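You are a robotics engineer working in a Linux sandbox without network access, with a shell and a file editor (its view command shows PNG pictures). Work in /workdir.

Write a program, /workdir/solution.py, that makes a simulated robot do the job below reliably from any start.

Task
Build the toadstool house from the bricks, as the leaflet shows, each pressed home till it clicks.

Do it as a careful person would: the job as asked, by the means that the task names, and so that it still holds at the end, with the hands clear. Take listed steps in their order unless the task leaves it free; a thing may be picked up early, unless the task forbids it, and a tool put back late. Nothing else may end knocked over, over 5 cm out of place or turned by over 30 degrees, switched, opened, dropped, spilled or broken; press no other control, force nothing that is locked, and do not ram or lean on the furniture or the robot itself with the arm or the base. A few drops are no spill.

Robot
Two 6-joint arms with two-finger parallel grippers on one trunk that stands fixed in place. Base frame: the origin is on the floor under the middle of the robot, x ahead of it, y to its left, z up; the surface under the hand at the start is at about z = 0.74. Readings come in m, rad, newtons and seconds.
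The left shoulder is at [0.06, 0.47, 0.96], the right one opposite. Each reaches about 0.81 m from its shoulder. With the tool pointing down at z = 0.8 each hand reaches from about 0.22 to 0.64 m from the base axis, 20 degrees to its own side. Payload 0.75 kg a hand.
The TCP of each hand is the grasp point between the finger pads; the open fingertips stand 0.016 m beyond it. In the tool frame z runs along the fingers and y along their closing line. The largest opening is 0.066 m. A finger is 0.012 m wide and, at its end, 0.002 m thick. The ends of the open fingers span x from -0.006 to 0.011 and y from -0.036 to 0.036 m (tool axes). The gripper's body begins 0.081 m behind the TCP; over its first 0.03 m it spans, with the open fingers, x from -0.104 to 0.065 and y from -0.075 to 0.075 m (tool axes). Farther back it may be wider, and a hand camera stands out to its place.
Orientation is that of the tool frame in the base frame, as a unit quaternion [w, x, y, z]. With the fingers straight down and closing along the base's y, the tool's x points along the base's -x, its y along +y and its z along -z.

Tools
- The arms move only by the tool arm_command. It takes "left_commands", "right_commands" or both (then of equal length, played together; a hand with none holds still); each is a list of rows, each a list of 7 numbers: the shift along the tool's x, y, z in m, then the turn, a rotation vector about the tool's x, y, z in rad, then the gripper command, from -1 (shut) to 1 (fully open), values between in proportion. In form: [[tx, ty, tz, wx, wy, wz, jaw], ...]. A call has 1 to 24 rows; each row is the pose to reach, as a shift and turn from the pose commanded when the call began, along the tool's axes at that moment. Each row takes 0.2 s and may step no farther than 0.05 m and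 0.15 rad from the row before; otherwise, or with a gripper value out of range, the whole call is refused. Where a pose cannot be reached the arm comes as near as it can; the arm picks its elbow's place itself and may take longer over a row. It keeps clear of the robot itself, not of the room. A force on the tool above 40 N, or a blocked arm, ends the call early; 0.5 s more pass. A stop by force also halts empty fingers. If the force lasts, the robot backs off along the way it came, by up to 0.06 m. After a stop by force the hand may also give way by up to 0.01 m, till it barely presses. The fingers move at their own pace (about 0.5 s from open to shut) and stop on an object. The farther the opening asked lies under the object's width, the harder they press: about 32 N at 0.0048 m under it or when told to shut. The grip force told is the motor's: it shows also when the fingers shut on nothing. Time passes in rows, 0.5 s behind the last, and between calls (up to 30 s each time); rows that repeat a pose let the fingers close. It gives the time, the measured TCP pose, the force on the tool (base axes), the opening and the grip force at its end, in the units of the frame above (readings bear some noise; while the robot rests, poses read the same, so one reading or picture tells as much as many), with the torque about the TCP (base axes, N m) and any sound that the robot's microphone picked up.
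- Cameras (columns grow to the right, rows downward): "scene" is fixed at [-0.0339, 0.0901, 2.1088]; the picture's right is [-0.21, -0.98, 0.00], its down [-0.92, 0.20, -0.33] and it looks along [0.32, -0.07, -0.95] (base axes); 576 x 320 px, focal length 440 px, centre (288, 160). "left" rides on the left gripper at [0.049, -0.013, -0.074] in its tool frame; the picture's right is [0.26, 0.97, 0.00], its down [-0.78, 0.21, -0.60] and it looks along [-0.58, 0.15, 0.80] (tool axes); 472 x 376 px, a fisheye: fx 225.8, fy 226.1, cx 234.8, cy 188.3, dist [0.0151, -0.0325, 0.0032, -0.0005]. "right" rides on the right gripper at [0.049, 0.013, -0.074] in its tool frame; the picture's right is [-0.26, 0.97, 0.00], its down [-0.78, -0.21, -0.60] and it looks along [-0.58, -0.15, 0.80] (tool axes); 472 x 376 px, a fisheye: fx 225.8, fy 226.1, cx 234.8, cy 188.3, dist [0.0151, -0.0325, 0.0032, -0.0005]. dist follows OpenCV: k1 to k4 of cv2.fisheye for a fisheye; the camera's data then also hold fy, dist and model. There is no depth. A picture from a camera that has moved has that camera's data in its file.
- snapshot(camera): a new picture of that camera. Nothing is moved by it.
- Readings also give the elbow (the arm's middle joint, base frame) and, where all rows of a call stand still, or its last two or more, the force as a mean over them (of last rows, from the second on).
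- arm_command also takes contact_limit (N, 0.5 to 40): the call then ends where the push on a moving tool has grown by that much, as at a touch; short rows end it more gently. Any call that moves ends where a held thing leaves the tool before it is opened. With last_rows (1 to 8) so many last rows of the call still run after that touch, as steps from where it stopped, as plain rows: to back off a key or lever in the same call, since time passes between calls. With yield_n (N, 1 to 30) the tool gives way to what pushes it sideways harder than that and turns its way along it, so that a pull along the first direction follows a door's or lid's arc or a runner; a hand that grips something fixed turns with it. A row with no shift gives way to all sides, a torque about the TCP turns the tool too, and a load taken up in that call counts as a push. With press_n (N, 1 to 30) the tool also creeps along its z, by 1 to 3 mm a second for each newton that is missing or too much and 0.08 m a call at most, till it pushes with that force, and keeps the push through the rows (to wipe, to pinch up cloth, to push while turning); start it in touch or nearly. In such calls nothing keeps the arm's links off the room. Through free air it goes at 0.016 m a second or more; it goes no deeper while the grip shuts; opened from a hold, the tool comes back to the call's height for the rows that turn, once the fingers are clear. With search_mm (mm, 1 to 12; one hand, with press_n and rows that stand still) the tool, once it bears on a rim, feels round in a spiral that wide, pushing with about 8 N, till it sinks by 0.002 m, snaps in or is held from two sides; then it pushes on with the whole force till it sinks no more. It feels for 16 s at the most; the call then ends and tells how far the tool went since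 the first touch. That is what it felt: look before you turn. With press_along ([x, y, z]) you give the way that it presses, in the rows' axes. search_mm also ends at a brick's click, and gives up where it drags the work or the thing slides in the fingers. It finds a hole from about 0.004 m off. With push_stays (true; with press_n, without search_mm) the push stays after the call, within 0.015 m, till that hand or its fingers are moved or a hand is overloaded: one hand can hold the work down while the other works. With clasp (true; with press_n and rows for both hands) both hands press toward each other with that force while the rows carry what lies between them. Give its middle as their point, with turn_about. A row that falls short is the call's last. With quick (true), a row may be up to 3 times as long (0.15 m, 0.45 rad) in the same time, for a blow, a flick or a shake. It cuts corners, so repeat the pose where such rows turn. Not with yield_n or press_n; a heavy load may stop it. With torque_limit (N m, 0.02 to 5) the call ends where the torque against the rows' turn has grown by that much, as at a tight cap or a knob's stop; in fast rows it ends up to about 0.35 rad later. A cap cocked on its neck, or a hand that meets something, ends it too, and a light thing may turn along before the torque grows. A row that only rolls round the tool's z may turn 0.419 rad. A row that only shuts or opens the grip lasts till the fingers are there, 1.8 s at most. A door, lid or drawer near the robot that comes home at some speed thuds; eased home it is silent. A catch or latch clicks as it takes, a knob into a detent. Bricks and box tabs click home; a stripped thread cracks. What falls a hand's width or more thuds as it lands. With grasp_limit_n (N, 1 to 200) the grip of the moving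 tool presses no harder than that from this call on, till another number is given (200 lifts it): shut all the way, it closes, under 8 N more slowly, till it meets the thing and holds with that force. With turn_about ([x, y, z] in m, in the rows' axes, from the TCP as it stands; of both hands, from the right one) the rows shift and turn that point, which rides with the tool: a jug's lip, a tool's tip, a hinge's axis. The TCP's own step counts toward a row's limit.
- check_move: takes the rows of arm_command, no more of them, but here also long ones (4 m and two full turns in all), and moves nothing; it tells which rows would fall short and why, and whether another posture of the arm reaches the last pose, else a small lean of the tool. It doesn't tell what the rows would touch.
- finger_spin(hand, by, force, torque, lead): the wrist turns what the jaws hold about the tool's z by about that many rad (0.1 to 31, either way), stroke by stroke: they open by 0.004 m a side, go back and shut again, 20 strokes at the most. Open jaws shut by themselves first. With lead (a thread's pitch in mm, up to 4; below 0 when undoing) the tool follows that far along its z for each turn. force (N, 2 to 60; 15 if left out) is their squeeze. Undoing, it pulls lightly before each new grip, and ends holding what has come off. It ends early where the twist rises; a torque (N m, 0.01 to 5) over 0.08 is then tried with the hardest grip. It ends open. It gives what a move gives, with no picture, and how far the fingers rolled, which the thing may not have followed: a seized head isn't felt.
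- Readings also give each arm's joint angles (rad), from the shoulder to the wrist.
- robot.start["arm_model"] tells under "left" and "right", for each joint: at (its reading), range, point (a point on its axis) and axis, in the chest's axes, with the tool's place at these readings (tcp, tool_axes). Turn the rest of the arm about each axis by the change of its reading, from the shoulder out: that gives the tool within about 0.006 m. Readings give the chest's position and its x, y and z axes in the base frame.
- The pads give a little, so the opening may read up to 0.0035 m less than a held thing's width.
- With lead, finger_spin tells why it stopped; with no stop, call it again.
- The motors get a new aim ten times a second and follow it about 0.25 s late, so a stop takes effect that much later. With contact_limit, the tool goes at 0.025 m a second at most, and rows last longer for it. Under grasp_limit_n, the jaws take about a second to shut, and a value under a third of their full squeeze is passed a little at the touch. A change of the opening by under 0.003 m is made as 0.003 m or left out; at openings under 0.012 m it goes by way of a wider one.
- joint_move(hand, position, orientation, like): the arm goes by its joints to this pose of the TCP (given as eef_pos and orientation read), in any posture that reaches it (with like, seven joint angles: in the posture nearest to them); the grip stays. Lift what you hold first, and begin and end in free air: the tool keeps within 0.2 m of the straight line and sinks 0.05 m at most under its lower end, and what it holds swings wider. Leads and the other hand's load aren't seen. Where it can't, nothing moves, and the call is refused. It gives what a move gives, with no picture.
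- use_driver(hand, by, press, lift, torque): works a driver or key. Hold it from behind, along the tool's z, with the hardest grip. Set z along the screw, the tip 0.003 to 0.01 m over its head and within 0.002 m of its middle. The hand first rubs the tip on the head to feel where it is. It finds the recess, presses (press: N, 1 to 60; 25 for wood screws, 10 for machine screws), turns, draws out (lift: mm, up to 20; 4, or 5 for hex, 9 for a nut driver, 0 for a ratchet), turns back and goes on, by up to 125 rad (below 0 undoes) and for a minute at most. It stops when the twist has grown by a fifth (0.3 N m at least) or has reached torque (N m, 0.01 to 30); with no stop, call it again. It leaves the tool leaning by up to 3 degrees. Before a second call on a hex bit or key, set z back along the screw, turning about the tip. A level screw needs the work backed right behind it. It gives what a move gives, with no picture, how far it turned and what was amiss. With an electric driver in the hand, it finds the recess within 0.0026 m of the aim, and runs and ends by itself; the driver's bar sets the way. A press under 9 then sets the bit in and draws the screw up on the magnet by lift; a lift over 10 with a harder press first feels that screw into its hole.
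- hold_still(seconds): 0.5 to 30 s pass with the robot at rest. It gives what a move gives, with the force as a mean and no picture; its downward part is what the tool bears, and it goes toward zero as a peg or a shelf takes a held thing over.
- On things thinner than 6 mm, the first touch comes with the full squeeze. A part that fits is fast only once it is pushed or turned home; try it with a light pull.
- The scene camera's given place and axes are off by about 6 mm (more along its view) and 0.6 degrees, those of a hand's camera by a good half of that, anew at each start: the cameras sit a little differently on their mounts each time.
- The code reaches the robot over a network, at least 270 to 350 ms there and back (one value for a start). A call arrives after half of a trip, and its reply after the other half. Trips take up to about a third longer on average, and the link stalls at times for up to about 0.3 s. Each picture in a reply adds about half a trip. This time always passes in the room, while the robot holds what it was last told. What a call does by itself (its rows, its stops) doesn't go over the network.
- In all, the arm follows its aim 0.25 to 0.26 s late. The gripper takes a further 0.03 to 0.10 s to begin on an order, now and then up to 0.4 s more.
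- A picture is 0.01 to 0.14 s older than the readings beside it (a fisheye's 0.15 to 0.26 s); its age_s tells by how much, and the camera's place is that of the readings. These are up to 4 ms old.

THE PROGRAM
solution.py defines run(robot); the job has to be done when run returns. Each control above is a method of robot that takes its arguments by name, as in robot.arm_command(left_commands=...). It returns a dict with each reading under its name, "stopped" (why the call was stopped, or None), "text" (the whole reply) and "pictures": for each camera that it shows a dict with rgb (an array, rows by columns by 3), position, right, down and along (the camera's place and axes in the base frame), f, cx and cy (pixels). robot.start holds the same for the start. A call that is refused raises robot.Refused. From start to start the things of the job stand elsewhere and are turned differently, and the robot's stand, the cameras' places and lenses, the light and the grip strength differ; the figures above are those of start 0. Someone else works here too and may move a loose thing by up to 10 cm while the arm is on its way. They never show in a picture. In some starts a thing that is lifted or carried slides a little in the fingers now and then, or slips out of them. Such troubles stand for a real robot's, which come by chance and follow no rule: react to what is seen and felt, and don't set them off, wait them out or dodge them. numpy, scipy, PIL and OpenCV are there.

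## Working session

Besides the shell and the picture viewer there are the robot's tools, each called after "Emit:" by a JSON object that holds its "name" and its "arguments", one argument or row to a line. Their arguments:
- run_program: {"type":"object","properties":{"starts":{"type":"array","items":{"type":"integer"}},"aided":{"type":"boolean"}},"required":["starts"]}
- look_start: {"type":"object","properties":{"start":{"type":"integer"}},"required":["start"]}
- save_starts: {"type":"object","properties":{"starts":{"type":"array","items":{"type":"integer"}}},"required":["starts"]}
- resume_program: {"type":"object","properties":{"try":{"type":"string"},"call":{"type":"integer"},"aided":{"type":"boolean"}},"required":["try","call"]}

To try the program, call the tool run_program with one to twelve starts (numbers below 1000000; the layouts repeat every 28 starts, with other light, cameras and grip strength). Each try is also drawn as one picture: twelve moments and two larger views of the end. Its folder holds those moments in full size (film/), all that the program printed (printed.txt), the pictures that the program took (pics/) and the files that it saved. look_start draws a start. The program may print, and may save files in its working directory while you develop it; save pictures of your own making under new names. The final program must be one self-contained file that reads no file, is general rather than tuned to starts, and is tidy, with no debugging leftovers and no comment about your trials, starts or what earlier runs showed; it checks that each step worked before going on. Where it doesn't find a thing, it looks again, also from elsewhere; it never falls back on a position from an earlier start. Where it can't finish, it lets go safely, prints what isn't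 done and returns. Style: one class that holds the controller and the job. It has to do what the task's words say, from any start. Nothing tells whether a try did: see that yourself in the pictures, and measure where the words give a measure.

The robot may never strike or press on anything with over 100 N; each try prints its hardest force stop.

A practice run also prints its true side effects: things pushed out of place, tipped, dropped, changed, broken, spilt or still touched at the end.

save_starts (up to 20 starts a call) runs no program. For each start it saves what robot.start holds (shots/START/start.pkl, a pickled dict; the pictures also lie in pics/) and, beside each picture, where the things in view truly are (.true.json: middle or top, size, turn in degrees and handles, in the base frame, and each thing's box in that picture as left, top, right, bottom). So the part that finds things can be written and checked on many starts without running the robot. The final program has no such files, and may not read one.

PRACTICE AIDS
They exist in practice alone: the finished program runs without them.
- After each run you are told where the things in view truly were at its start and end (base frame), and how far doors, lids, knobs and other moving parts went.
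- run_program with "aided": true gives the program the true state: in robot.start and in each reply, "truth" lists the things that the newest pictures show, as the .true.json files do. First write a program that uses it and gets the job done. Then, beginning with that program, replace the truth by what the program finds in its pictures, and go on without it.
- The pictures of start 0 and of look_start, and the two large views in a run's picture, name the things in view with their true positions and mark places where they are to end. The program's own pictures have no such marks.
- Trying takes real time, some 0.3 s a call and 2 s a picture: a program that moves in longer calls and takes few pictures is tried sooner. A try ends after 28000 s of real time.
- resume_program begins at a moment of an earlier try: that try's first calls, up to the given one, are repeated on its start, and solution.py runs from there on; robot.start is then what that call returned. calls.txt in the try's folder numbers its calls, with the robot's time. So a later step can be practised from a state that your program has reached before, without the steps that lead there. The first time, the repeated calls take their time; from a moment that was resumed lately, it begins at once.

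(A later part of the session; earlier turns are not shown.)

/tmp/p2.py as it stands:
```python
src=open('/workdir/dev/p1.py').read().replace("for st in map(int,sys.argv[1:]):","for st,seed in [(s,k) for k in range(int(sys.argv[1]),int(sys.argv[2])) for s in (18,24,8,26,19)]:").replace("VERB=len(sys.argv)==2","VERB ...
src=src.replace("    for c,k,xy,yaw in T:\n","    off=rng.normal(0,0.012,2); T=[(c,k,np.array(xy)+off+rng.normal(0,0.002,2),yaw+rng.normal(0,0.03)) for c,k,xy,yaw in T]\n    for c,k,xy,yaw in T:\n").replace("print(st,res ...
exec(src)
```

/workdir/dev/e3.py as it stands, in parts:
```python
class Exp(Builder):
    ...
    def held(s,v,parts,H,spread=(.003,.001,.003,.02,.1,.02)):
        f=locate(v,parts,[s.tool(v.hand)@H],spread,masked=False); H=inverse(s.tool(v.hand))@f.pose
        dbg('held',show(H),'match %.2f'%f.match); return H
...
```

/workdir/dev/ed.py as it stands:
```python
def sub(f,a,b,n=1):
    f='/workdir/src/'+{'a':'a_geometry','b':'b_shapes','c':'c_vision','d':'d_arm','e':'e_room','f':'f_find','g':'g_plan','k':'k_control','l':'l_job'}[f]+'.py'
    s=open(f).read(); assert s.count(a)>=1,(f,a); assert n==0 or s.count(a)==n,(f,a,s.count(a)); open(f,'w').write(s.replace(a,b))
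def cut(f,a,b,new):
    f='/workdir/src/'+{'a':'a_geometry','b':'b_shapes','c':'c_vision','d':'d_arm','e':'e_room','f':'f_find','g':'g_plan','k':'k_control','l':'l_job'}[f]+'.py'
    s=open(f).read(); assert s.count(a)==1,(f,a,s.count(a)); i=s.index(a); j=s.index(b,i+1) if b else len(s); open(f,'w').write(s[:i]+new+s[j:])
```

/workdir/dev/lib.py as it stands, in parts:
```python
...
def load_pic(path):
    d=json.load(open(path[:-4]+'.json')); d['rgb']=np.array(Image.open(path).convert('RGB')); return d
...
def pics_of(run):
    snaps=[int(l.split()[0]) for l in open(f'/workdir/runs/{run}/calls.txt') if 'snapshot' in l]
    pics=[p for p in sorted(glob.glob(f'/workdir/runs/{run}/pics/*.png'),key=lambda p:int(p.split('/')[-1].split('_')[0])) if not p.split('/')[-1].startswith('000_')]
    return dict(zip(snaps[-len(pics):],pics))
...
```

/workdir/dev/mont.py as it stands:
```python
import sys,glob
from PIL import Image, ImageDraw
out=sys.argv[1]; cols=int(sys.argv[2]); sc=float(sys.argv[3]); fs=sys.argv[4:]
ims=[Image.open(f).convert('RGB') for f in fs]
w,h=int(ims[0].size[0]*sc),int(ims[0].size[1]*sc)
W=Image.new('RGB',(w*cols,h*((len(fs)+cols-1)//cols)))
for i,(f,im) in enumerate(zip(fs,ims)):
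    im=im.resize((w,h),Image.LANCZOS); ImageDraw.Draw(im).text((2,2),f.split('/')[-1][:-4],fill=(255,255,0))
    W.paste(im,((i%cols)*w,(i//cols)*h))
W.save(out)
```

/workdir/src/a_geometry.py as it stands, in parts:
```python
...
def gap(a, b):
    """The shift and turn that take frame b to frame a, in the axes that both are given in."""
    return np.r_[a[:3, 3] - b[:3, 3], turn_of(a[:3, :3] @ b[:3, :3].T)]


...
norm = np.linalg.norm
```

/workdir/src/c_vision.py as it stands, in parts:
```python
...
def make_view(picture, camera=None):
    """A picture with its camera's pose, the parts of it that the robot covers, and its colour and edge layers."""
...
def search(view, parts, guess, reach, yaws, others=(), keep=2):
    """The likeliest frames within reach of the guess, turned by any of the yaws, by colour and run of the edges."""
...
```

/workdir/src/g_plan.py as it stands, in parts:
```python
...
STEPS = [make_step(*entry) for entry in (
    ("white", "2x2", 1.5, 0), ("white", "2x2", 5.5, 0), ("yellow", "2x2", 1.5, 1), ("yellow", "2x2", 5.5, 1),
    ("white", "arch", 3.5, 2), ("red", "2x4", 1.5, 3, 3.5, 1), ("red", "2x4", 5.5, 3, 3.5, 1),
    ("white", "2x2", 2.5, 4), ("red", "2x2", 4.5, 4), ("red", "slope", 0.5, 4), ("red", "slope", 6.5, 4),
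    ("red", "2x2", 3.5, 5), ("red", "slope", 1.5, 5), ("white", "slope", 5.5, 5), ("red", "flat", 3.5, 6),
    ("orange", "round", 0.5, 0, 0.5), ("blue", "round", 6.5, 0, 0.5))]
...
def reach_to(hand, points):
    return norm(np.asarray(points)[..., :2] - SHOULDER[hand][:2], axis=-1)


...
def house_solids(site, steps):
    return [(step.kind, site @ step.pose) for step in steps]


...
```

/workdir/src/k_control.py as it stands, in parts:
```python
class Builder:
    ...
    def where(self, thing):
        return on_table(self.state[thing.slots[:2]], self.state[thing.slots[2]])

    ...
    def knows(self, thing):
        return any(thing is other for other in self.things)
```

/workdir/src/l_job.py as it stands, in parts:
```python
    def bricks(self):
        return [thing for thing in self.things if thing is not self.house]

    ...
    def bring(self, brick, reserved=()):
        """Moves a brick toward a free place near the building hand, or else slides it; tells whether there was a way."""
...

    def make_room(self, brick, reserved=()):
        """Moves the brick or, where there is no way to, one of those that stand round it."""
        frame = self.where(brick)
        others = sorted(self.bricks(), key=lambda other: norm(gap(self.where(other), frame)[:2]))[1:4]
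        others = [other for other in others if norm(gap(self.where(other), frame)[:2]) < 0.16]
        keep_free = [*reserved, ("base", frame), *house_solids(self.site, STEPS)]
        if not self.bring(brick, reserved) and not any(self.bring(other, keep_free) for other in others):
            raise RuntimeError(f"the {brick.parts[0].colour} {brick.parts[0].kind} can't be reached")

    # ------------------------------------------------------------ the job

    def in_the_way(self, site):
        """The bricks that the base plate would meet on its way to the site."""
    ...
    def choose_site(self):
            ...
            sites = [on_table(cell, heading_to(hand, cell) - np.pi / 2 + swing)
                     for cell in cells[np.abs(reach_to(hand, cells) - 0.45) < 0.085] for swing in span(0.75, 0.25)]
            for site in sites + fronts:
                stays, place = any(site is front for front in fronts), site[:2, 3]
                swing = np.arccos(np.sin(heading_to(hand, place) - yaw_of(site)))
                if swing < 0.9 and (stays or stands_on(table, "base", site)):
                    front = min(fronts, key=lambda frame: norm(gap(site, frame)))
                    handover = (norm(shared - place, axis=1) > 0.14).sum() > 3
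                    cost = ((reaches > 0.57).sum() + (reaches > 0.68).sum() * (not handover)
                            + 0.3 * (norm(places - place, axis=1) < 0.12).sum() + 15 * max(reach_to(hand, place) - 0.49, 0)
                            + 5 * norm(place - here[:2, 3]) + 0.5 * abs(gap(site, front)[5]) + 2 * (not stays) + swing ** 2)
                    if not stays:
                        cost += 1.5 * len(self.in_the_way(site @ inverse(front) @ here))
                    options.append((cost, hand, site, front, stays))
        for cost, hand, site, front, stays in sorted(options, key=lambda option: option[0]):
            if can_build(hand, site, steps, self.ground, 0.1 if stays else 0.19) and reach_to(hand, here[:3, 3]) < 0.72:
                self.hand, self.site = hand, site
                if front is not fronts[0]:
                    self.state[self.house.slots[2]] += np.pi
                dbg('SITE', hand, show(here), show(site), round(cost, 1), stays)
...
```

```bash
cd /workdir; sed -n 341,700p src/l_job*; cat dev/dbg.py dev/main.py
```

```text
        brick.held, brick.sighted = inverse(tool) @ fit.pose, True
        self.loosen(self.house, 0.001)
        return self.track(view, self.house)

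    def expect_house(self, seen):
        if not seen:
            self.forget(self.house)
            raise RuntimeError("the house isn't where it was")

    def slot(self, step, height=0.0, aside=0.0):
        return self.where(self.house) @ step.pose @ shift(aside, 0, height)

    def height(self, hand, held, step):
        """How far the frame that rides with the tool is above the step's slot."""
        return (self.tool(hand) @ held)[2, 3] - self.slot(step)[2, 3]

    def clicked(self):
        return self.clicks >= self.clicks_due

    def push_home(self, hand, held, step, hardest, stuck=0.0026):
        """Comes down and presses ever harder till the frame held clicks into the slot; gives up where it stays up or slips."""
        push, before = 7, self.clicks
        if abs(self.height(hand, held, step)) > 0.02:
            raise RuntimeError("the hand isn't just over the studs")
        self.loosen(self.house, 0.003)
        try:
            self.lower(hand, self.height(hand, held, step) - 0.0035, push)
            start, landed = self.joints(hand), self.tool(hand) @ held
            while True:
                dbg('TRY' if push == 7 else 'press', round(push), gap(inverse(self.slot(step)) @ self.tool(hand) @ held, np.eye(4)) * U * 10, self.reading[hand + '_wrist_force'])
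                height, drift = self.height(hand, held, step), norm(gap(self.tool(hand) @ held, landed)[:2])
                if height > 0.0022:
                    self.clicks_due = max(self.clicks_due, self.clicks + 1)
                more = min(6, hardest - push, (FORCE_LIMIT - norm(self.reading[hand + "_wrist_force"])) / 2)
                astray = height < -0.0018 or (height > stuck and push > 18) or (height > 0.002 and drift > 0.0015)
                if (self.clicked() and self.clicks > before) or astray or more < 1.5:
                    break
                push += more
                self.press(hand, start, push)
        except RuntimeError as stop:
            print(f"While pressing: {stop}")
        self.rest(hand)

    def sits(self, hand, brick, step):
        """Whether the brick has taken hold of its studs: it has clicked or sunk onto them, or the house comes up with it."""
        if self.height(hand, brick.held, step) < 0.0022:
            if self.clicked():
                return True
            seen = self.sight(hand, brick)
            error = gap(self.tool(hand) @ brick.held, self.slot(step))
            dbg('sunk', error * U)
            if seen and norm(error[:2]) < 0.0015 and error[2] < 0.003 and norm(error[3:]) < 0.05:
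                return True
        touch, before = self.tool(hand), (self.state.copy(), self.doubt.copy())
        for _ in range(3):
            self.move(hand, shift(z=0.0085 - self.height(hand, brick.held, step)) @ self.tool(hand), pace=0.006)
            if not self.sight(hand, brick):
                break
            dbg('raised', self.height(hand, brick.held, step) * 1e3)
            if self.height(hand, brick.held, step) > 0.006:
                self.clicks_due = self.clicks + 1
                return False
        dbg('LIFTED')
        self.state, self.doubt = before
        self.loosen(self.house, 0.003)
        self.move(hand, touch, pace=0.004, push=4)
        return True

    def count_studs(self, hand, brick, step):
        """Sights the base plate from over its middle, where a short edge shows that tells one stud from the next."""
        tool = self.slot(step, 0.05) @ inverse(brick.held)
        self.travel(hand, tool @ shift((inverse(tool) @ self.where(self.house))[0, 3] + 0.012))
        self.expect_house(self.sight(hand, brick))

    def line_up(self, hand, brick, step, offset):
        """Brings the brick to just above its studs by what the hand's camera shows, down past any brick beside it."""
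        error = gap(self.tool(hand) @ brick.held, self.slot(step))
        if norm(error[:3]) > 0.012 or norm(error[3:5]) > 0.02:
            reach = SHAPES[step.kind].half[0] + 0.001
            aside = 0.0025 * any(abs(apart[2]) < 0.001 and norm(apart[:2]) < reach + SHAPES[p.kind].half[0]
                                 for p in self.house.parts for apart in [gap(p.pose, step.pose)])
            self.check_grip(brick, step)
            if len(self.house.parts) < 3:
                self.count_studs(hand, brick, step)
            self.travel(hand, self.slot(step, 0.032, aside) @ inverse(brick.held))
            self.expect_house(self.sight(hand, brick))
            self.check_grip(brick, step)
            way = [self.slot(step, 0.028, aside), self.slot(step, 0.012, aside), self.slot(step, 0.0075)]
            self.move(hand, *way @ inverse(brick.held), pace=0.01)
            self.expect_house(self.sight(hand, brick))
        self.check_grip(brick, step)
        self.settle(hand, brick.held, self.slot(step, 0.004) @ pose(place=offset))

    @staticmethod
    def check_grip(brick, step):
        grasp = inverse(brick.held)
        turned = min(norm(gap(grasp, wanted)[3:]) for wanted in step.grasps)
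        if turned > 0.16 or apply(grasp, TIP)[2] < max(finger_height(step.kind) - 0.0045, -0.002):
            raise RuntimeError("the brick has shifted in the fingers")

    def fit_on(self, hand, step, lined_up=False):
        """Sets the brick held onto its studs and presses it home; one that doesn't go on is lifted and tried again."""
        brick = self.arms[hand].load
        for attempt, offset in enumerate(TRIES):
            if attempt or not lined_up:
                self.line_up(hand, brick, step, offset)
            self.push_home(hand, brick.held, step, 25 if step.pose[2, 3] < BRICK_H else 35, 0.0026 + 0.0002 * min(attempt, 4))
            if self.sits(hand, brick, step):
                self.house.parts = self.house.parts + [step]
                return self.let_go(hand)
        raise RuntimeError("the brick doesn't go onto its studs")

    def seen_home(self, hand, step):
        """Whether the hand's camera shows the step's brick down on its seat."""
        above = self.slot(step, 0.012) @ building_grasp(hand, self.where(self.house), step)[0] @ shift(z=-0.03)
        if norm(gap(self.tool(hand), above)[:3]) > 0.05:
            self.travel(hand, above, WIDE)
        view = self.look(hand)
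        self.loosen(self.house, 0.003)
        self.expect_house(self.track(view, self.house))
        others = house_solids(self.where(self.house), [p for p in self.house.parts if p is not step])
        fit = locate(view, [part(step.kind, step.colour)], [self.slot(step, height) for height in (0, 0.002, 0.004)],
                     [5e-5, 5e-5, 0.002, 0.001, 0.001, 0.001], others)
        dbg('seat', gap(fit.pose, self.slot(step)) * U, 'match %.2f col %.2f n %d' % (fit.match, fit.colour, fit.count))
        beside = [self.slot(step) @ shift(*move) for move in PITCH * np.r_[np.eye(2), -np.eye(2)]]
        if len(self.house.parts) < 4 and fit.match < 0.5:
            if locate(view, [part(step.kind, step.colour)], beside, [0.001] * 6, others).match > fit.match + 0.25:
                raise RuntimeError("the brick sits on the wrong studs")
        return bool(fit.match > 0.4 and gap(fit.pose, self.slot(step))[2] < 0.0015)

    def thumb(self, hand, step, along):
        """Presses on the brick's studs with the fingertips; tells whether they found it down on its seat."""
        lower = [p for p in self.house.parts if abs(p.pose[2, 3] - step.pose[2, 3]) > 0.001 and p is not step]
        heights = height_map(self.ground, self.solids(self.house) + house_solids(self.where(self.house), lower), 0.002)
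        point = (step.middle + along * (SHAPES[step.kind].half[0] - PITCH), 0)
        ways = [(pair, touch) for heading, lean in step.ways for pair in stud_pairs(step.kind, heading, point, 240)[:4]
                for touch in [touch_on(hand, self.slot(step), pair, [lean], heights)] if touch is not None]
        if not ways:
            return False
        pair, touch = min(ways, key=lambda way: way[0].cost + 0.3 * norm(
            (joints_for(hand, self.slot(step) @ way[1]) - self.joints(hand))[[3, 5]]))
        held = inverse(touch) @ shift(z=-0.001)
        self.travel(hand, self.slot(step, 0.035) @ touch, WIDE)
        self.expect_house(self.track(self.look(hand), self.house))
        self.move(hand, self.slot(step, 0.02) @ touch, opening=pair.opening)
        self.move(hand, self.slot(step, 0.008) @ touch, pace=0.008)
        self.settle(hand, held, self.slot(step, 0.002), 0.0007)
        dbg('THUMB', step.colour, step.kind, pair.place * 1e3, round(pair.heading, 2), round(pair.opening, 4))
        self.push_home(hand, held, step, 40, 0.003)
        felt = bool(abs(self.height(hand, held, step)) < 0.0015)
        dbg('thumbed', self.clicked(), self.height(hand, held, step) * 1e3)
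        self.move(hand, self.slot(step, 0.015) @ touch, pace=0.012)
        self.move(hand, self.slot(step, 0.035) @ touch, opening=WIDE)
        return felt

    def make_sure(self, hand, step):
        """Thumbs the brick till it has clicked and is seen or felt home; without a click, it must be seen and felt so."""
        seen, felt = self.seen_home(hand, step), False
        for along in (0, 0.6, -0.6):
            if self.clicked() and (seen or felt):
                return True
            felt = self.thumb(hand, step, along)
            seen = self.seen_home(hand, step)
        return self.clicked() + seen + felt >= 2

    def take_back(self, hand, step):
        """Grips the step's brick again where it lies on its studs."""
        grasp = building_grasp(hand, self.where(self.house), step)[0]
        dbg('AGAIN')
        self.travel(hand, self.slot(step, 0.03) @ grasp, 0.042)
        self.move(hand, self.slot(step, 0.0035) @ grasp, pace=0.008)
        self.house.parts = self.house.parts[:-1]
        self.grip(hand, self.new_thing([part(step.kind, step.colour)], self.slot(step)), self.slot(step, 0.0035), grasp)

    def find(self, wanted):
        """Looks again for all that has got lost, and makes sure of the base plate and the part wanted."""
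        def lacking():
            return not self.knows(self.house) or not any(alike(wanted, thing.parts[0]) for thing in self.things)

        if lacking() or len(self.missing()) > self.unfound:
            self.survey()
        if lacking():
            raise RuntimeError(f"the {wanted.colour} {wanted.kind} isn't found" if self.knows(self.house) else "the base plate isn't found")

    def hemmed_in(self, brick):
        """Whether the house, grown up to this brick's turn, would leave the hands no easy grasp of it."""
        kind, frame = brick.parts[0].kind, self.where(brick)
        turns = [index for index, step in enumerate(STEPS) if alike(step, brick.parts[0])]
        if norm(gap(frame, self.site)[:2]) > 0.25 or not turns or turns[-1] < self.done or brick.moves > 2:
            return False
        grown = height_map(self.ground, house_solids(self.site, STEPS[:turns[-1]]), 0.006 if brick.moves else 0.012)
        return not any(brick.moves or (grasp.risk == 0 and grasp.lean < 0.8)
                       for hand in SIDE for grasp in ways_to_take(hand, kind, frame, grown))

    def fetch(self, step):
        """Gets the step's brick into the building hand, and first the base plate and other bricks to where they serve."""
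        for _ in range(20):
            self.find(step)
            if self.hand is None or not can_build(self.hand, self.where(self.house), self.steps_left(), self.ground, 0.02):
                self.scene()
                self.site_house()
                continue
            self.site = self.where(self.house)
            fitting = [brick for brick in self.bricks() if alike(step, brick.parts[0])]
            fitting.sort(key=lambda brick: norm(gap(self.where(brick), self.site)[:2])
                         + reach_to(self.hand, self.where(brick)[:3, 3]).clip(0.57))
            grasps = [self.direct_grasp(step.kind, self.where(brick), step, self.heights(0.004, brick)) for brick in fitting]
            brick, grasp = next(((b, g) for b, g in zip(fitting, grasps) if g is not None), (fitting[0], None))
            if any(self.bring(other, house_solids(self.site, STEPS)) for other in self.bricks()
                   if other is not brick and self.hemmed_in(other)):
                continue
            if grasp is None:
                self.make_room(brick)
            elif self.pick(self.hand, brick, grasp, grasp):
                wanted = inverse(building_grasp(self.hand, self.site, step)[0])
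                brick.held = min(twins(step.kind, brick.held), key=lambda held: norm(gap(held, wanted)))
                return
        raise RuntimeError("the brick can't be fetched")

    def add_brick(self, step):
        """Does one step of the leaflet; a brick that isn't found home is taken hold of and fitted anew."""
        if self.house.parts[-1] is step:
            self.find(BASE)
        else:
            self.fetch(step)
            self.clicks_due = self.clicks + 1
            self.fit_on(self.hand, step)
        for _ in range(2):
            if self.make_sure(self.hand, step):
                return
            self.take_back(self.hand, step)
            self.fit_on(self.hand, step, lined_up=True)
        raise RuntimeError("the brick doesn't stay home")

    def firm_up(self):
        """Presses once more on all that is on top, so that a brick that has popped loose clicks home again."""
        for step, along in ((STEPS[-3], 1), (STEPS[-3], -1), (STEPS[-2], 0), (STEPS[-1], 0)):
            self.find(BASE)
            self.clicks_due = max(self.clicks + 1, len(STEPS))
            self.thumb(self.hand, step, along)

    def set_house_down(self, hand):
        """Where the house hangs from the brick held, sets it back on the table and lets go."""
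        step, view, tool = self.steps_left()[0], self.look(hand), self.tool(hand)
        if alike(step, self.arms[hand].load.parts[0]) and not self.track(view, self.house):
            guesses = [tool @ self.arms[hand].load.held @ shift(z=-up) @ inverse(step.pose) for up in (0, 0.003)]
            fit = locate(view, self.house.parts, guesses, [0.003] * 3 + [0.05] * 3, self.loads())
            dbg('HANGS', fit.match, fit.colour, fit.count)
            if convincing(self.house.parts, fit) and fit.match > 0.45:
                self.move(hand, self.where(self.house) @ inverse(fit.pose) @ tool, pace=0.008, push=3)
                self.loosen(self.house, 0.005)
                self.house.parts, self.things = self.house.parts + [step], [self.house] + self.bricks()
                self.let_go(hand)

    def recover(self):
        """Frees both hands after a mishap and looks at where it was; a brick that is still held is set down."""
        for hand, arm in self.arms.items():
            below, low = on_table(self.tool(hand)[:2, 3], 0), self.tool(hand)[2, 3] < TABLE + 0.2
            if arm.load and not self.holds(hand):
                arm.load = None
            if low:
                self.rest(hand, None if arm.load else max(arm.opening, 0.042))
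                self.move(hand, shift(z=0.035) @ self.tool(hand), pace=0.012)
            if arm.load and self.steps_left() and norm(gap(below, self.where(self.house))[:2]) < 0.08:
                self.set_house_down(hand)
            if arm.load:
                if not self.knows(self.house):
                    self.survey()
                reserved = house_solids(self.where(self.house), STEPS) + [("base", below)]
                spot = self.best_spot(hand, arm.load, inverse(arm.load.held), reserved)[1]
                self.put_down(hand, self.where(arm.load) if spot is None else spot)
            if low and self.leaflet is not None:
                self.scan(self.look_at(below[:3, 3], hand=hand))

    def prepare(self):
        """Finds how each hand's camera sits, by the fingertips against the brightest of three backgrounds."""
        for hand, arm in self.arms.items():
            picture, tool = self.robot.start["pictures"][hand], reading_pose(self.robot.start, hand)
            images = [picture["rgb"]]
            self.anchor(hand)
            for _ in range(2):
                self.move(hand, shift(-0.03, 0.075 * SIDE[hand]) @ self.tool(hand), opening=WIDE)
                images.append(self.picture(hand)["rgb"])
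            arm.mount = camera_mount(dict(picture, rgb=np.max(images, 0)), tool)
            dbg('mount', gap(arm.mount, inverse(tool) @ given_pose(picture)) * U)

    def attempt(self, *actions):
        """Does the actions in turn; tells whether that went without a mishap."""
        try:
            for action in actions:
                action()
        except (RuntimeError, ValueError) as mishap:
            print(f"With {self.done} of {len(STEPS)} bricks built in: {mishap}")
            dbg('MISHAP', mishap, traceback.format_exc() if isinstance(mishap, ValueError) else '')
            return False
        return True

    def persist(self, action):
        """Does the action, anew after each mishap, a few times at most; tells whether it got through."""
        return self.attempt(action) or any(self.attempt(self.recover, action) for _ in range(5))

    def build(self):
        for step in STEPS[self.done:]:
            dbg('STEP', self.done + 1, step.colour, step.kind, self.reading['time_s'], 'clicks', self.clicks, ckpt(self))
            if not self.persist(lambda: self.add_brick(step)):
                break
            self.done += 1
        dbg('FINAL', self.clicks, ckpt(self))
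        for _ in range(2):
            if self.clicks < self.done == len(STEPS):
                self.persist(self.firm_up)
        self.attempt(self.recover)
        for hand in SIDE:
            self.attempt(lambda: self.park(hand))
        if self.done < len(STEPS):
            print("Not built in: " + ", ".join(f"{step.colour} {step.kind}" for step in STEPS[self.done:]))
        elif self.clicks < len(STEPS):
            print("The house stands, but not every brick was heard to click home.")
        else:
            print("The house is built.")


import pickle,time,base64,zlib,traceback
np.set_printoptions(precision=1,suppress=True,linewidth=220)
U=np.array([1e3]*3+[57.3]*3); LOG=[]; TXT=open('trace.txt','w'); NCALL=[0]; RESUME=None
def dbg(*a): print('%d|'%NCALL[0],*a,file=TXT,flush=True)
def show(M): return str(M[:3,3]*1e3)+' '+str(np.degrees(turn_of(M)))
def ckpt(b):
    open('ck_%d.bin'%NCALL[0],'wb').write(zlib.compress(pickle.dumps({k:v for k,v in vars(b).items() if k not in('robot','reading')}))); return ''
class Spy:
    def __init__(s,r): s.r=r; s.b=None; s.start=r.start; s.Refused=r.Refused; s.truth=r.start.get('truth')
    def __getattr__(s,name):
        def f(**k):
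            r=getattr(s.r,name)(**k); NCALL[0]+=1
            if name!='snapshot' and s.b: LOG.append((NCALL[0],{h:(r[h+'_joint angles'],r[h+'_eef_pos'],r[h+'_orientation'],r[h+'_wrist_force'],r[h+'_gripper_width'],None if s.b.arms[h].aim is None else list(s.b.arms[h].aim)) for h in SIDE}))
            if r.get('truth'): s.truth=r['truth']
            if r['stopped'] or r.get('heard'): dbg('**',name,r['stopped'],r.get('heard'))
            return r
        return f


def run(robot):
    b=Builder(Spy(robot)); b.robot.b=b
    try:
        if RESUME:
            NCALL[0]=RESUME[0]; vars(b).update(pickle.loads(zlib.decompress(base64.b64decode(RESUME[1]))))
        else:
            b.prepare()
        b.build()
    finally:
        pickle.dump(LOG,open('log.pkl','wb'))
```

```bash
cd /workdir; ls runs | tail -30; cat dev/tr.sh; cat dev/pic.py; cat dev/replay.py | head -60; cat dev/lib.py
```

```text
032_start45
032_start47
032_start48
032_start52
032_start54
033_start33
033_start38
033_start41
033_start43
033_start44
033_start48
033_start50
033_start51
033_start52
033_start53
033_start55
033_start56
034_start51
035_start48
035_start51
035_start52
035_start57
035_start58
035_start59
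035_start60
035_start61
035_start62
035_start63
035_start74
035_start80
#!/bin/sh
# tr.sh run from to [exclude]
awk -F'|' -v a=$2 -v b=$3 '$1>=a && $1<=b' /workdir/runs/$1/trace.txt | grep -v "${4:-fuse\|settle\|examine\| pick }" | sed 's/stopped in row.*measured one/STOP/; s/arm_command //; s/  */ /g; s/\[ /[/g; s/\. / /g; s/\.\]/]/g' | cut -c1-${W:-150}
"""pic.py run call [call...] -> montage of the pictures taken at these calls"""
import sys,glob,subprocess
run=sys.argv[1]; snaps=[int(l.split()[0]) for l in open(f'runs/{run}/calls.txt') if 'snapshot' in l]
pics=[p for p in sorted(glob.glob(f'runs/{run}/pics/*.png'),key=lambda p:int(p.split('/')[-1].split('_')[0])) if not p.split('/')[-1].startswith('000_')]
def of(c): return pics[max(i for i,s in enumerate(snaps) if s<=c)]
if __name__=='__main__':
    print(len(snaps),len(pics),[of(int(c)).split('/')[-1] for c in sys.argv[2:]])
    subprocess.run(['python','dev/mont.py','/tmp/m.png','3','1.0']+[of(int(c)) for c in sys.argv[2:]])
"""Replays a recorded try (open loop) with the current source. replay(run, ck, until, patch)"""
exec(open('/workdir/dev/lib.py').read())
import traceback,re
U=np.array([1e3]*3+[57.3]*3); NCALL=[0]; VERB=[False]
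def dbg(*a):
    if VERB[0]: print('%d|'%NCALL[0],*a)
def ckpt(b): return ''
class Done(BaseException): pass
class Rep:
    class Refused(Exception): pass
    def __init__(s,run,until):
        s.log=dict(pickle.load(open(f'/workdir/runs/{run}/log.pkl','rb'))); s.pics=pics_of(run); s.until=until; s.ev={}
        for l in open(f'/workdir/runs/{run}/trace.txt'):
            if '| ** ' in l:
                n=int(l.split('|')[0]); r=l.split('| ** ')[1].strip().split(' ',1)[1]
                s.ev[n]=(None if r.startswith('None') else r, r if ('click' in r or 'pop' in r) else None)
            if '| CLIPPED' in l: s.ev.setdefault(-int(l.split('|')[0]),1)
    def reading(s,n):
        k=max(i for i in s.log if i<=n); r={'time_s':0,'text':'out of reach' if -n in s.ev else ''}
        r['stopped'],r['heard']=s.ev.get(n,(None,None))
        for h,v in s.log[k].items():
            for key,x in zip(('_joint angles','_eef_pos','_orientation','_wrist_force','_gripper_width'),v): r[h+key]=x
        return r
    def __getattr__(s,name):
        def f(**k):
            NCALL[0]+=1; n=NCALL[0]
            if n>s.until: raise Done('end')
            if (name=='snapshot')!=(n in s.pics): raise Done('diverged at %d'%n)
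            r=s.reading(n)
            if name=='snapshot':
                if k['camera'] not in s.pics[n]: raise Done('diverged cam at %d'%n)
                r['pictures']={k['camera']:load_pic(s.pics[n])}
            return r
        return f
def replay(run,ck,until,cls=None):
    r=Rep(run,until); NCALL[0]=ck; r.start=r.reading(ck); b=(cls or Builder)(r); vars(b).update(vars(load_ck(run,ck)))
    try: b.build()
    except Done as e: return b,str(e)
    return b,'finished'
import os,glob,pickle,json,time,sys
open('/tmp/all_%d.py'%os.getpid(),'w').write(_s:=''.join(open(_f).read() for _f in sorted(glob.glob(os.environ.get('SRC','/workdir/src')+'/[a-z]_*.py')))); exec(compile(_s,'/tmp/all_%d.py'%os.getpid(),'exec'))
np.set_printoptions(precision=1,suppress=True,linewidth=200)
def overlay(view,items,z=2,box=None,text=''):
    im=cv2.resize(view.lens['rgb'][:,:,::-1],None,fx=z,fy=z,interpolation=cv2.INTER_CUBIC).copy()
    for it in items:
        parts,frame=it[:2]; others=it[2] if len(it)>2 else (); masked=it[3] if len(it)>3 else True
        e=visible_edges(view,parts,frame,others,masked)
        if len(e)==0: continue
        P,uv,n=across(view,frame,e); off,tr=edge_offsets(view,uv,n,e,1.5)
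        for q,o,t in zip(uv,off,tr):
            q=((q+0.5)*z-0.5).round().astype(int); cv2.circle(im,tuple(map(int,q)),1 if z>2 else 0,(255,255,0) if abs(o)<0.8 and t>0.3 else (255,0,255),-1)
    if box is not None: im=im[max(0,int(box[1]))*z:int(box[3])*z,max(0,int(box[0]))*z:int(box[2])*z].copy()
    if text: cv2.putText(im,text,(2,12),0,0.42,(0,0,0),3); cv2.putText(im,text,(2,12),0,0.42,(0,255,255),1)
    return im
def sheet(ims,f,cols=4):
    h=max(i.shape[0] for i in ims); w=max(i.shape[1] for i in ims); W=np.zeros((h*((len(ims)+cols-1)//cols),w*cols,3),np.uint8)
    for k,i in enumerate(ims): W[k//cols*h:k//cols*h+i.shape[0],k%cols*w:k%cols*w+i.shape[1]]=i
    cv2.imwrite(f,W)
def show(M): return str(M[:3,3]*1e3)+' '+str(np.degrees(turn_of(M)))
KIND={'base plate':'base','two-by-two brick':'2x2','two-by-four brick':'2x4','building plate':'flat','sloped':'slope','arch':'arch','round':'round','leaflet':'leaflet'}
def kind_of(t): return t['name'].split()[0],[v for k,v in KIND.items() if k in t['name']][0]
import zlib
from PIL import Image
def load_pic(path):
    d=json.load(open(path[:-4]+'.json')); d['rgb']=np.array(Image.open(path).convert('RGB')); return d
def load_ck(run,call): return Record(**pickle.loads(zlib.decompress(open(f'/workdir/runs/{run}/ck_{call}.bin','rb').read())))
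def pics_of(run):
    snaps=[int(l.split()[0]) for l in open(f'/workdir/runs/{run}/calls.txt') if 'snapshot' in l]
    pics=[p for p in sorted(glob.glob(f'/workdir/runs/{run}/pics/*.png'),key=lambda p:int(p.split('/')[-1].split('_')[0])) if not p.split('/')[-1].startswith('000_')]
    return dict(zip(snaps[-len(pics):],pics))
def cks(run): return sorted(int(f.split('_')[-1][:-4]) for f in glob.glob(f'/workdir/runs/{run}/ck_*'))
```

```bash
cd /workdir; export OMP_NUM_THREADS=1 OPENBLAS_NUM_THREADS=1; cat dev/p2.py; timeout 500 python dev/p2.py 24:11 2>&1 | tail -70
```

```text
"""p2.py layout:seed ... (noisy planner dry run; one argument = verbose)"""
src=open('/workdir/dev/p1.py').read().replace("for st in map(int,sys.argv[1:]):","for st,seed in [map(int,a.split(':')) for a in sys.argv[1:]]:").replace("default_rng(st)","default_rng(st+100*seed)")
src=src.replace("    for c,k,xy,yaw in T:\n","    off=rng.normal(0,0.012,2); T=[(c,k,np.array(xy)+off+rng.normal(0,0.002,2),yaw+rng.normal(0,0.03)) for c,k,xy,yaw in T]\n    for c,k,xy,yaw in T:\n").replace("print(st,res","print(st,seed,(off*1e3).round(),res")
src+='''
    if VERB:
        im=np.dstack([((b.heights(0)-TABLE)*4000).clip(0,255).astype(np.uint8)]*3); im[b.table()&(im[...,0]==0)]=(60,40,0)
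        for h in SIDE:
            for r in (0.57,0.68,0.78): cv2.circle(im,tuple(cell_of(SHOULDER[h]).astype(int).tolist()),int(r/CELL),(0,200,0) if h==b.hand else (0,0,200),1)
        cv2.imwrite('/tmp/pl_%d_%d.png'%(st,seed),np.rot90(im[100:700,100:450])[:,::-1])
'''
exec(src)
STEP white 2x2
SITE left [557.4  46.8 740. ] [  0.    0.  -88.9] [500. 200. 740.] [  -0.    -0.  -107.2] 15.8 False
BRING red slope [477.4 203.2] left 0.0 0.0 [396. 316.] 0.12
BRING orange round [542.4 286.1] left 0.0 0.0 [576. 328.] 0.16
BRING white 2x2 [393.7 -67.1] right 0.2 0.0 [360.  64.] 0.66
STEP white 2x2
BRING white 2x2 [610.4 -57.2] right 0.68 0.45 [360.  64.] 1.47
STEP yellow 2x2
BRING yellow 2x2 [669.  164.4] left 0.54 0.0 [516. 352.] 0.87
STEP yellow 2x2
BRING yellow 2x2 [465.  -52.6] right 0.2 0.0 [360.  64.] 0.67
STEP white arch
BRING white arch [ 556.5 -181.1] right 0.0 0.0 [396. -92.] 2.56
BRING white arch [396. -92.] right 0.0 0.0 [396. -92.] 2.46
BRING white arch [396. -92.] right 0.0 0.0 [396. -92.] 2.46
BRING white arch [396. -92.] right 0.0 0.0 [396. -92.] 2.46
BRING white arch [396. -92.] right 0.0 0.0 [396. -92.] 2.46
BRING white arch [396. -92.] right 0.0 0.0 [396. -92.] 2.46
BRING white arch [396. -92.] right 0.0 0.0 [396. -92.] 2.46
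BRING white arch [396. -92.] right 0.0 0.0 [396. -92.] 2.46
BRING white arch [396. -92.] right 0.0 0.0 [396. -92.] 2.46
BRING white arch [396. -92.] right 0.0 0.0 [396. -92.] 2.46
BRING white arch [396. -92.] right 0.0 0.0 [396. -92.] 2.46
BRING white arch [396. -92.] right 0.0 0.0 [396. -92.] 2.46
BRING white arch [396. -92.] right 0.0 0.0 [396. -92.] 2.46
BRING white arch [396. -92.] right 0.0 0.0 [396. -92.] 2.46
BRING white arch [396. -92.] right 0.0 0.0 [396. -92.] 2.46
BRING white arch [396. -92.] right 0.0 0.0 [396. -92.] 2.46
BRING white arch [396. -92.] right 0.0 0.0 [396. -92.] 2.46
BRING white arch [396. -92.] right 0.0 0.0 [396. -92.] 2.46
BRING white arch [396. -92.] right 0.0 0.0 [396. -92.] 2.46
BRING white arch [396. -92.] right 0.0 0.0 [396. -92.] 2.46
24 11 [-4.  7.] the brick can't be fetched left [500. 200.] r 0.52 relay/drag/slide [26, 0, 1] skew 1 0.16 t 64
```

View /tmp/pl_24_11.png

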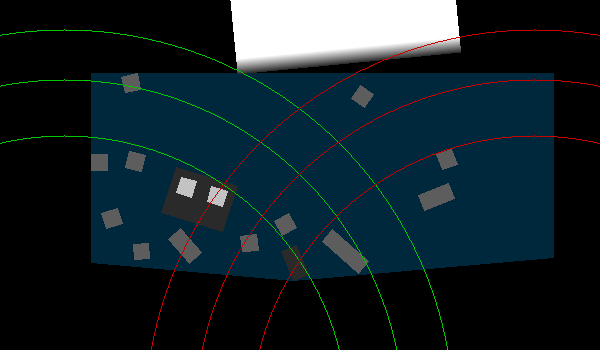

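```bash
cd /workdir; cat dev/p1.py; export OMP_NUM_THREADS=1 OPENBLAS_NUM_THREADS=1; timeout 500 python dev/p2.py 24:6 2>&1 | uniq -c | tail -30
```

```text
exec(open('dev/lib.py').read())
U=np.array([1e3]*3+[57.3]*3); ALL=pickle.load(open('dev/layouts.pkl','rb'))
def dbg(*a):
    if VERB: print(*a)
VERB=len(sys.argv)==2
class Dry(Builder):
    """Planner only: motions are teleports."""
    def survey(s,near=None): pass
    def missing(s): return []
    def scene(s):
        if s.hand is None: s.spread+=table_corners(make_view(start["pictures"]["scene"]),np.array(s.spread))
    def pick(s,hand,brick,before,grasp): s.forget(brick); s.sk+=not np.allclose(before,grasp); brick.held=inverse(grasp); s.arms[hand].load=brick; return True
    def put_down(s,hand,spot): b=s.arms[hand].load; s.put(b,spot); b.moves+=1; s.things.append(b); s.arms[hand].load=None; s.n[0]+=1
    def slide(s,hand,thing,goal,way): s.n[1+(thing is s.house)]+=1; s.d+=(thing is s.house)*norm(gap(goal,s.where(thing))[:2]); s.put(thing,goal)
    def fit_on(s,hand,step): s.house.parts=s.house.parts+[step]; s.arms[hand].load=None
    def make_sure(s,hand,step): return True
    def let_go(s,hand): s.arms[hand].load=None
for st in map(int,sys.argv[1:]):
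    start=pickle.load(open(f'shots/{st}/start.pkl','rb')); b=Dry(Record(start=start)); b.n=[0,0,0]; b.d=0; b.sk=0; t0=time.time()
    b.leaflet=find_leaflet(make_view(start['pictures']['scene'])); b.ground=ground_with(b.leaflet); T=list(ALL[st]); rng=np.random.default_rng(st)
    for s_ in STEPS:
        if sum(t[:2]==(s_.colour,s_.kind) for t in T)<sum(alike(s_,x) for x in STEPS):
            while True:
                xy=np.array([t[2] for t in T]); p=xy[rng.integers(len(xy))]*0.5+xy[rng.integers(len(xy))]*0.5+rng.normal(0,0.02,2)
                if all(norm(p-t[2])>0.035+norm(SHAPES[t[1]].half) for t in T): break
            T.append((s_.colour,s_.kind,p,rng.uniform(0,6)))
    for c,k,xy,yaw in T:
        t=b.house if k=='base' else b.new_thing([part(k,c)],np.eye(4)); b.put(t,on_table(xy,yaw)); t.sure=True; b.things.append(t)
    b.spread+=[p for k,f in b.solids() for p in apply(f,SHAPES[k].corners)[:,:2]]
    try:
        for step in STEPS:
            dbg('STEP',step.colour,step.kind); b.add_brick(step); b.done+=1
        res='ok'
    except RuntimeError as e: res=str(e)
    print(st,res,b.hand,b.where(b.house)[:2,3]*1e3,'r %.2f'%reach_to(b.hand or 'left',b.where(b.house)[:3,3]),'relay/drag/slide',b.n,'skew',b.sk,'%.2f'%b.d,'t %.0f'%(time.time()-t0),flush=True)
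      1 STEP white 2x2
      1 SITE left [556.7  43.6 740. ] [  0.    0.  -87.8] [500. 200. 740.] [  -0.    -0.  -107.2] 15.9 False
      1 BRING red slope [478.1 202.6] left 0.0 0.0 [396. 316.] 0.12
      1 BRING orange round [543.7 286.2] left 0.0 0.0 [576. 328.] 0.19
      1 BRING white 2x2 [395.9 -71. ] right 0.2 0.0 [360.  64.] 0.62
      1 STEP white 2x2
      1 BRING white 2x2 [617.5 -61.5] right 0.68 0.45 [360.  64.] 1.43
      1 STEP yellow 2x2
      1 BRING yellow 2x2 [671.6 162.4] left 0.68 0.0 [528. 364.] 0.94
      1 STEP yellow 2x2
      1 BRING yellow 2x2 [467.3 -54.8] right 0.2 0.0 [360.  64.] 0.63
      1 STEP white arch
      1 BRING white arch [ 561.  -180.7] right 0.0 0.0 [396. -92.] 2.59
     19 BRING white arch [396. -92.] right 0.0 0.0 [396. -92.] 2.49
      1 24 6 [-3.  5.] the brick can't be fetched left [500. 200.] r 0.52 relay/drag/slide [26, 0, 1] skew 1 0.17 t 66
```

```bash
cd /workdir; export OMP_NUM_THREADS=1 OPENBLAS_NUM_THREADS=1; cat > /tmp/e.py <<'EOF'
exec(open('/workdir/dev/ed.py').read())
cut('l','    def make_room(self, brick, reserved=()):','    # ------------------------------------------------------------ the job','''    def make_room(self, brick, reserved=()):
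        """Moves the brick; where there is no way to, or carrying it about hasn't helped, one that stands near it."""
        frame = self.where(brick)
        others = sorted(self.bricks(), key=lambda other: norm(gap(self.where(other), frame)[:2]))[1:4]
        others = [other for other in others if norm(gap(self.where(other), frame)[:2]) < 0.16]
        keep_free = [*reserved, ("base", frame), *house_solids(self.site, STEPS)]
        clearing = (self.bring(other, keep_free) for other in others)
        cleared = brick.moves > 1 and any(clearing)
        if self.knows(brick) and not (self.bring(brick, reserved) or cleared or any(clearing)):
            raise RuntimeError(f"the {brick.parts[0].colour} {brick.parts[0].kind} can't be reached")

''')
sub('l','''                    cost = ((reaches > 0.57).sum() + (reaches > 0.68).sum() * (not handover)
                            + 0.3 * (norm(places - place, axis=1) < 0.12).sum() + 15 * max(reach_to(hand, place) - 0.49, 0)
                            + 5 * norm(place - here[:2, 3]) + 0.5 * abs(gap(site, front)[5]) + 2 * (not stays) + swing ** 2)
''','''                    far = norm(place - here[:2, 3])
                    cost = ((reaches > 0.57).sum() + (reaches > 0.68).sum() * (not handover)
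                            + 0.3 * (norm(places - place, axis=1) < 0.12).sum() + 15 * max(reach_to(hand, place) - 0.49, 0)
                            + 5 * far + 20 * max(far - 0.25, 0) + 0.5 * abs(gap(site, front)[5]) + 2 * (not stays) + swing ** 2)
''')
EOF
python /tmp/e.py; (timeout 560 python dev/p2.py 24:11 24:6 24:1 24:2 24:3 > /tmp/o1.txt 2>&1 &) 
python - <<'EOF'
import glob,re,collections,numpy as np
D=collections.defaultdict(list)
for f in sorted(glob.glob('runs/03[3-5]_*/trace.txt')):
    st=None
    for l in open(f):
        if '| STEP' in l: st=' '.join(l.split()[3:5])
        m=re.search(r'held .* match ([\d.]+) ([\d.]+) ([\d.]+)',l)
        if m: D[st].append((max(map(float,m.groups())),f.split('/')[1]))
for k,v in D.items():
    v.sort(); print(k,len(v),'med %.2f'%v[len(v)//2][0],[(a,b[2:].replace('_start',':')) for a,b in v[:6]])
EOF
timeout 400 python dev/p1.py 21 18 24 3 4 5 
```

```text
white 2x2 236 med 0.81 [(0.64, '5:74'), (0.66, '5:52'), (0.68, '5:74'), (0.69, '3:53'), (0.69, '5:74'), (0.7, '3:52')]
yellow 2x2 127 med 0.76 [(0.59, '5:74'), (0.6, '5:74'), (0.61, '5:57'), (0.64, '3:53'), (0.64, '5:57'), (0.64, '5:74')]
white arch 50 med 0.73 [(0.62, '3:43'), (0.63, '5:52'), (0.65, '5:52'), (0.66, '3:48'), (0.67, '5:60'), (0.67, '5:74')]
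red 2x4 97 med 0.72 [(0.51, '5:74'), (0.57, '5:52'), (0.58, '3:53'), (0.58, '5:74'), (0.58, '5:74'), (0.59, '5:74')]
red 2x2 103 med 0.73 [(0.44, '5:74'), (0.51, '5:57'), (0.54, '5:52'), (0.57, '3:53'), (0.57, '5:74'), (0.58, '5:60')]
red slope 164 med 0.70 [(0.45, '5:74'), (0.53, '5:74'), (0.54, '5:57'), (0.55, '5:74'), (0.56, '3:56'), (0.57, '3:44')]
white slope 46 med 0.66 [(0.49, '5:74'), (0.51, '3:43'), (0.54, '3:50'), (0.56, '5:59'), (0.57, '3:33'), (0.57, '5:52')]
red flat 228 med 0.75 [(0.55, '5:74'), (0.56, '5:74'), (0.56, '5:74'), (0.57, '5:74'), (0.58, '5:52'), (0.6, '5:52')]
orange round 44 med 0.60 [(0.45, '5:74'), (0.48, '5:74'), (0.5, '3:50'), (0.5, '5:62'), (0.51, '3:44'), (0.51, '3:50')]
blue round 45 med 0.54 [(0.36, '5:74'), (0.37, '5:74'), (0.37, '5:74'), (0.39, '5:74'), (0.41, '5:74'), (0.44, '5:57')]
21 ok left [580. 360.] r 0.53 relay/drag/slide [9, 0, 1] skew 0 0.25 t 5
18 ok right [ 520. -220.] r 0.52 relay/drag/slide [16, 1, 1] skew 1 0.14 t 15
24 ok left [500. 200.] r 0.52 relay/drag/slide [12, 0, 1] skew 2 0.17 t 21
3 ok left [400. 100.] r 0.50 relay/drag/slide [8, 0, 1] skew 0 0.13 t 5
4 ok left [420. 140.] r 0.49 relay/drag/slide [7, 0, 1] skew 0 0.12 t 4
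5 ok left [414.  56.] r 0.54 relay/drag/slide [9, 0, 0] skew 0 0.00 t 5
```

```bash
cd /workdir; export OMP_NUM_THREADS=1 OPENBLAS_NUM_THREADS=1; cat > /tmp/t.py <<'EOF'
exec(open('dev/lib.py').read())
import re
rows=[]
for run in sorted(glob.glob('runs/03[3-5]_*')):
    run=run.split('/')[1]
    P=pics_of(run); held=[]
    for l in open(f'runs/{run}/trace.txt'):
        m=re.search(r'^(\d+)\| held .* match ([\d.]+) ([\d.]+) ([\d.]+)',l)
        if m: held.append((int(m.group(1)),max(map(float,m.groups()[1:]))))
    if not held: continue
    T=[];G=[]
    for c,_ in held[::max(1,len(held)//4)]:
        v=make_view(load_pic(P[c])); T.append(v.table); 
        gx,gy=(cv2.Sobel(v.image,cv2.CV_32F,*o)/8 for o in((1,0),(0,1))); G.append(np.percentile(np.sqrt((gx*gx+gy*gy).sum(2)),99.5))
    rows.append((np.mean(T),run,np.median([h for _,h in held]),np.mean(T,0),np.median(G)))
for r in sorted(rows): print('%.0f %s med %.2f'%r[:3],r[3],'%.1f'%r[4])
EOF
python /tmp/t.py; cat /tmp/o1.txt
```

```text
135 035_start74 med 0.58 [150.9 140.  114.7] 56.7
139 033_start53 med 0.67 [153.1 145.2 119.3] 72.6
141 035_start57 med 0.68 [163.9 145.2 114.3] 70.3
143 033_start56 med 0.71 [159.4 150.6 119.5] 75.3
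153 035_start61 med 0.76 [171.  159.8 128.5] 82.5
154 033_start55 med 0.70 [161.5 160.4 139. ] 67.4
159 035_start51 med 0.74 [176.7 164.1 136.4] 98.9
161 035_start63 med 0.76 [175.5 164.8 141.4] 85.5
164 033_start51 med 0.75 [182.3 169.4 141.4] 77.7
165 035_start58 med 0.78 [176.6 171.3 146.6] 100.4
166 034_start51 med 0.76 [183.8 170.7 143.5] 89.7
166 033_start44 med 0.71 [176.9 174.8 147.4] 84.3
172 033_start52 med 0.74 [189.6 174.8 151.5] 75.4
174 033_start41 med 0.80 [185.1 180.6 157.5] 95.2
177 033_start33 med 0.69 [193.6 181.  155. ] 77.3
177 033_start38 med 0.81 [185.5 183.5 161.9] 94.7
182 033_start50 med 0.74 [199. 184. 162.] 81.3
183 035_start52 med 0.66 [202.9 186.2 159.5] 73.2
185 035_start60 med 0.69 [199.7 190.7 165.5] 80.2
195 035_start48 med 0.78 [192.9 200.1 191.1] 100.4
202 033_start48 med 0.76 [202.1 208.3 197. ] 99.8
208 035_start62 med 0.75 [227.  212.7 185.6] 109.3
209 035_start59 med 0.75 [217.4 217.2 193.3] 104.7
213 033_start43 med 0.78 [229.6 220.8 189.5] 101.5
234 035_start80 med 0.79 [244.7 238.7 217.2] 107.1
24 11 [-4.  7.] ok left [500. 200.] r 0.52 relay/drag/slide [17, 0, 1] skew 3 0.16 t 21
24 6 [-3.  5.] ok left [500. 200.] r 0.52 relay/drag/slide [17, 0, 1] skew 2 0.17 t 18
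24 1 [-4. -7.] ok left [500. 180.] r 0.53 relay/drag/slide [13, 0, 1] skew 1 0.16 t 16
24 2 [-4. -1.] ok left [500. 180.] r 0.53 relay/drag/slide [11, 0, 1] skew 2 0.16 t 17
```

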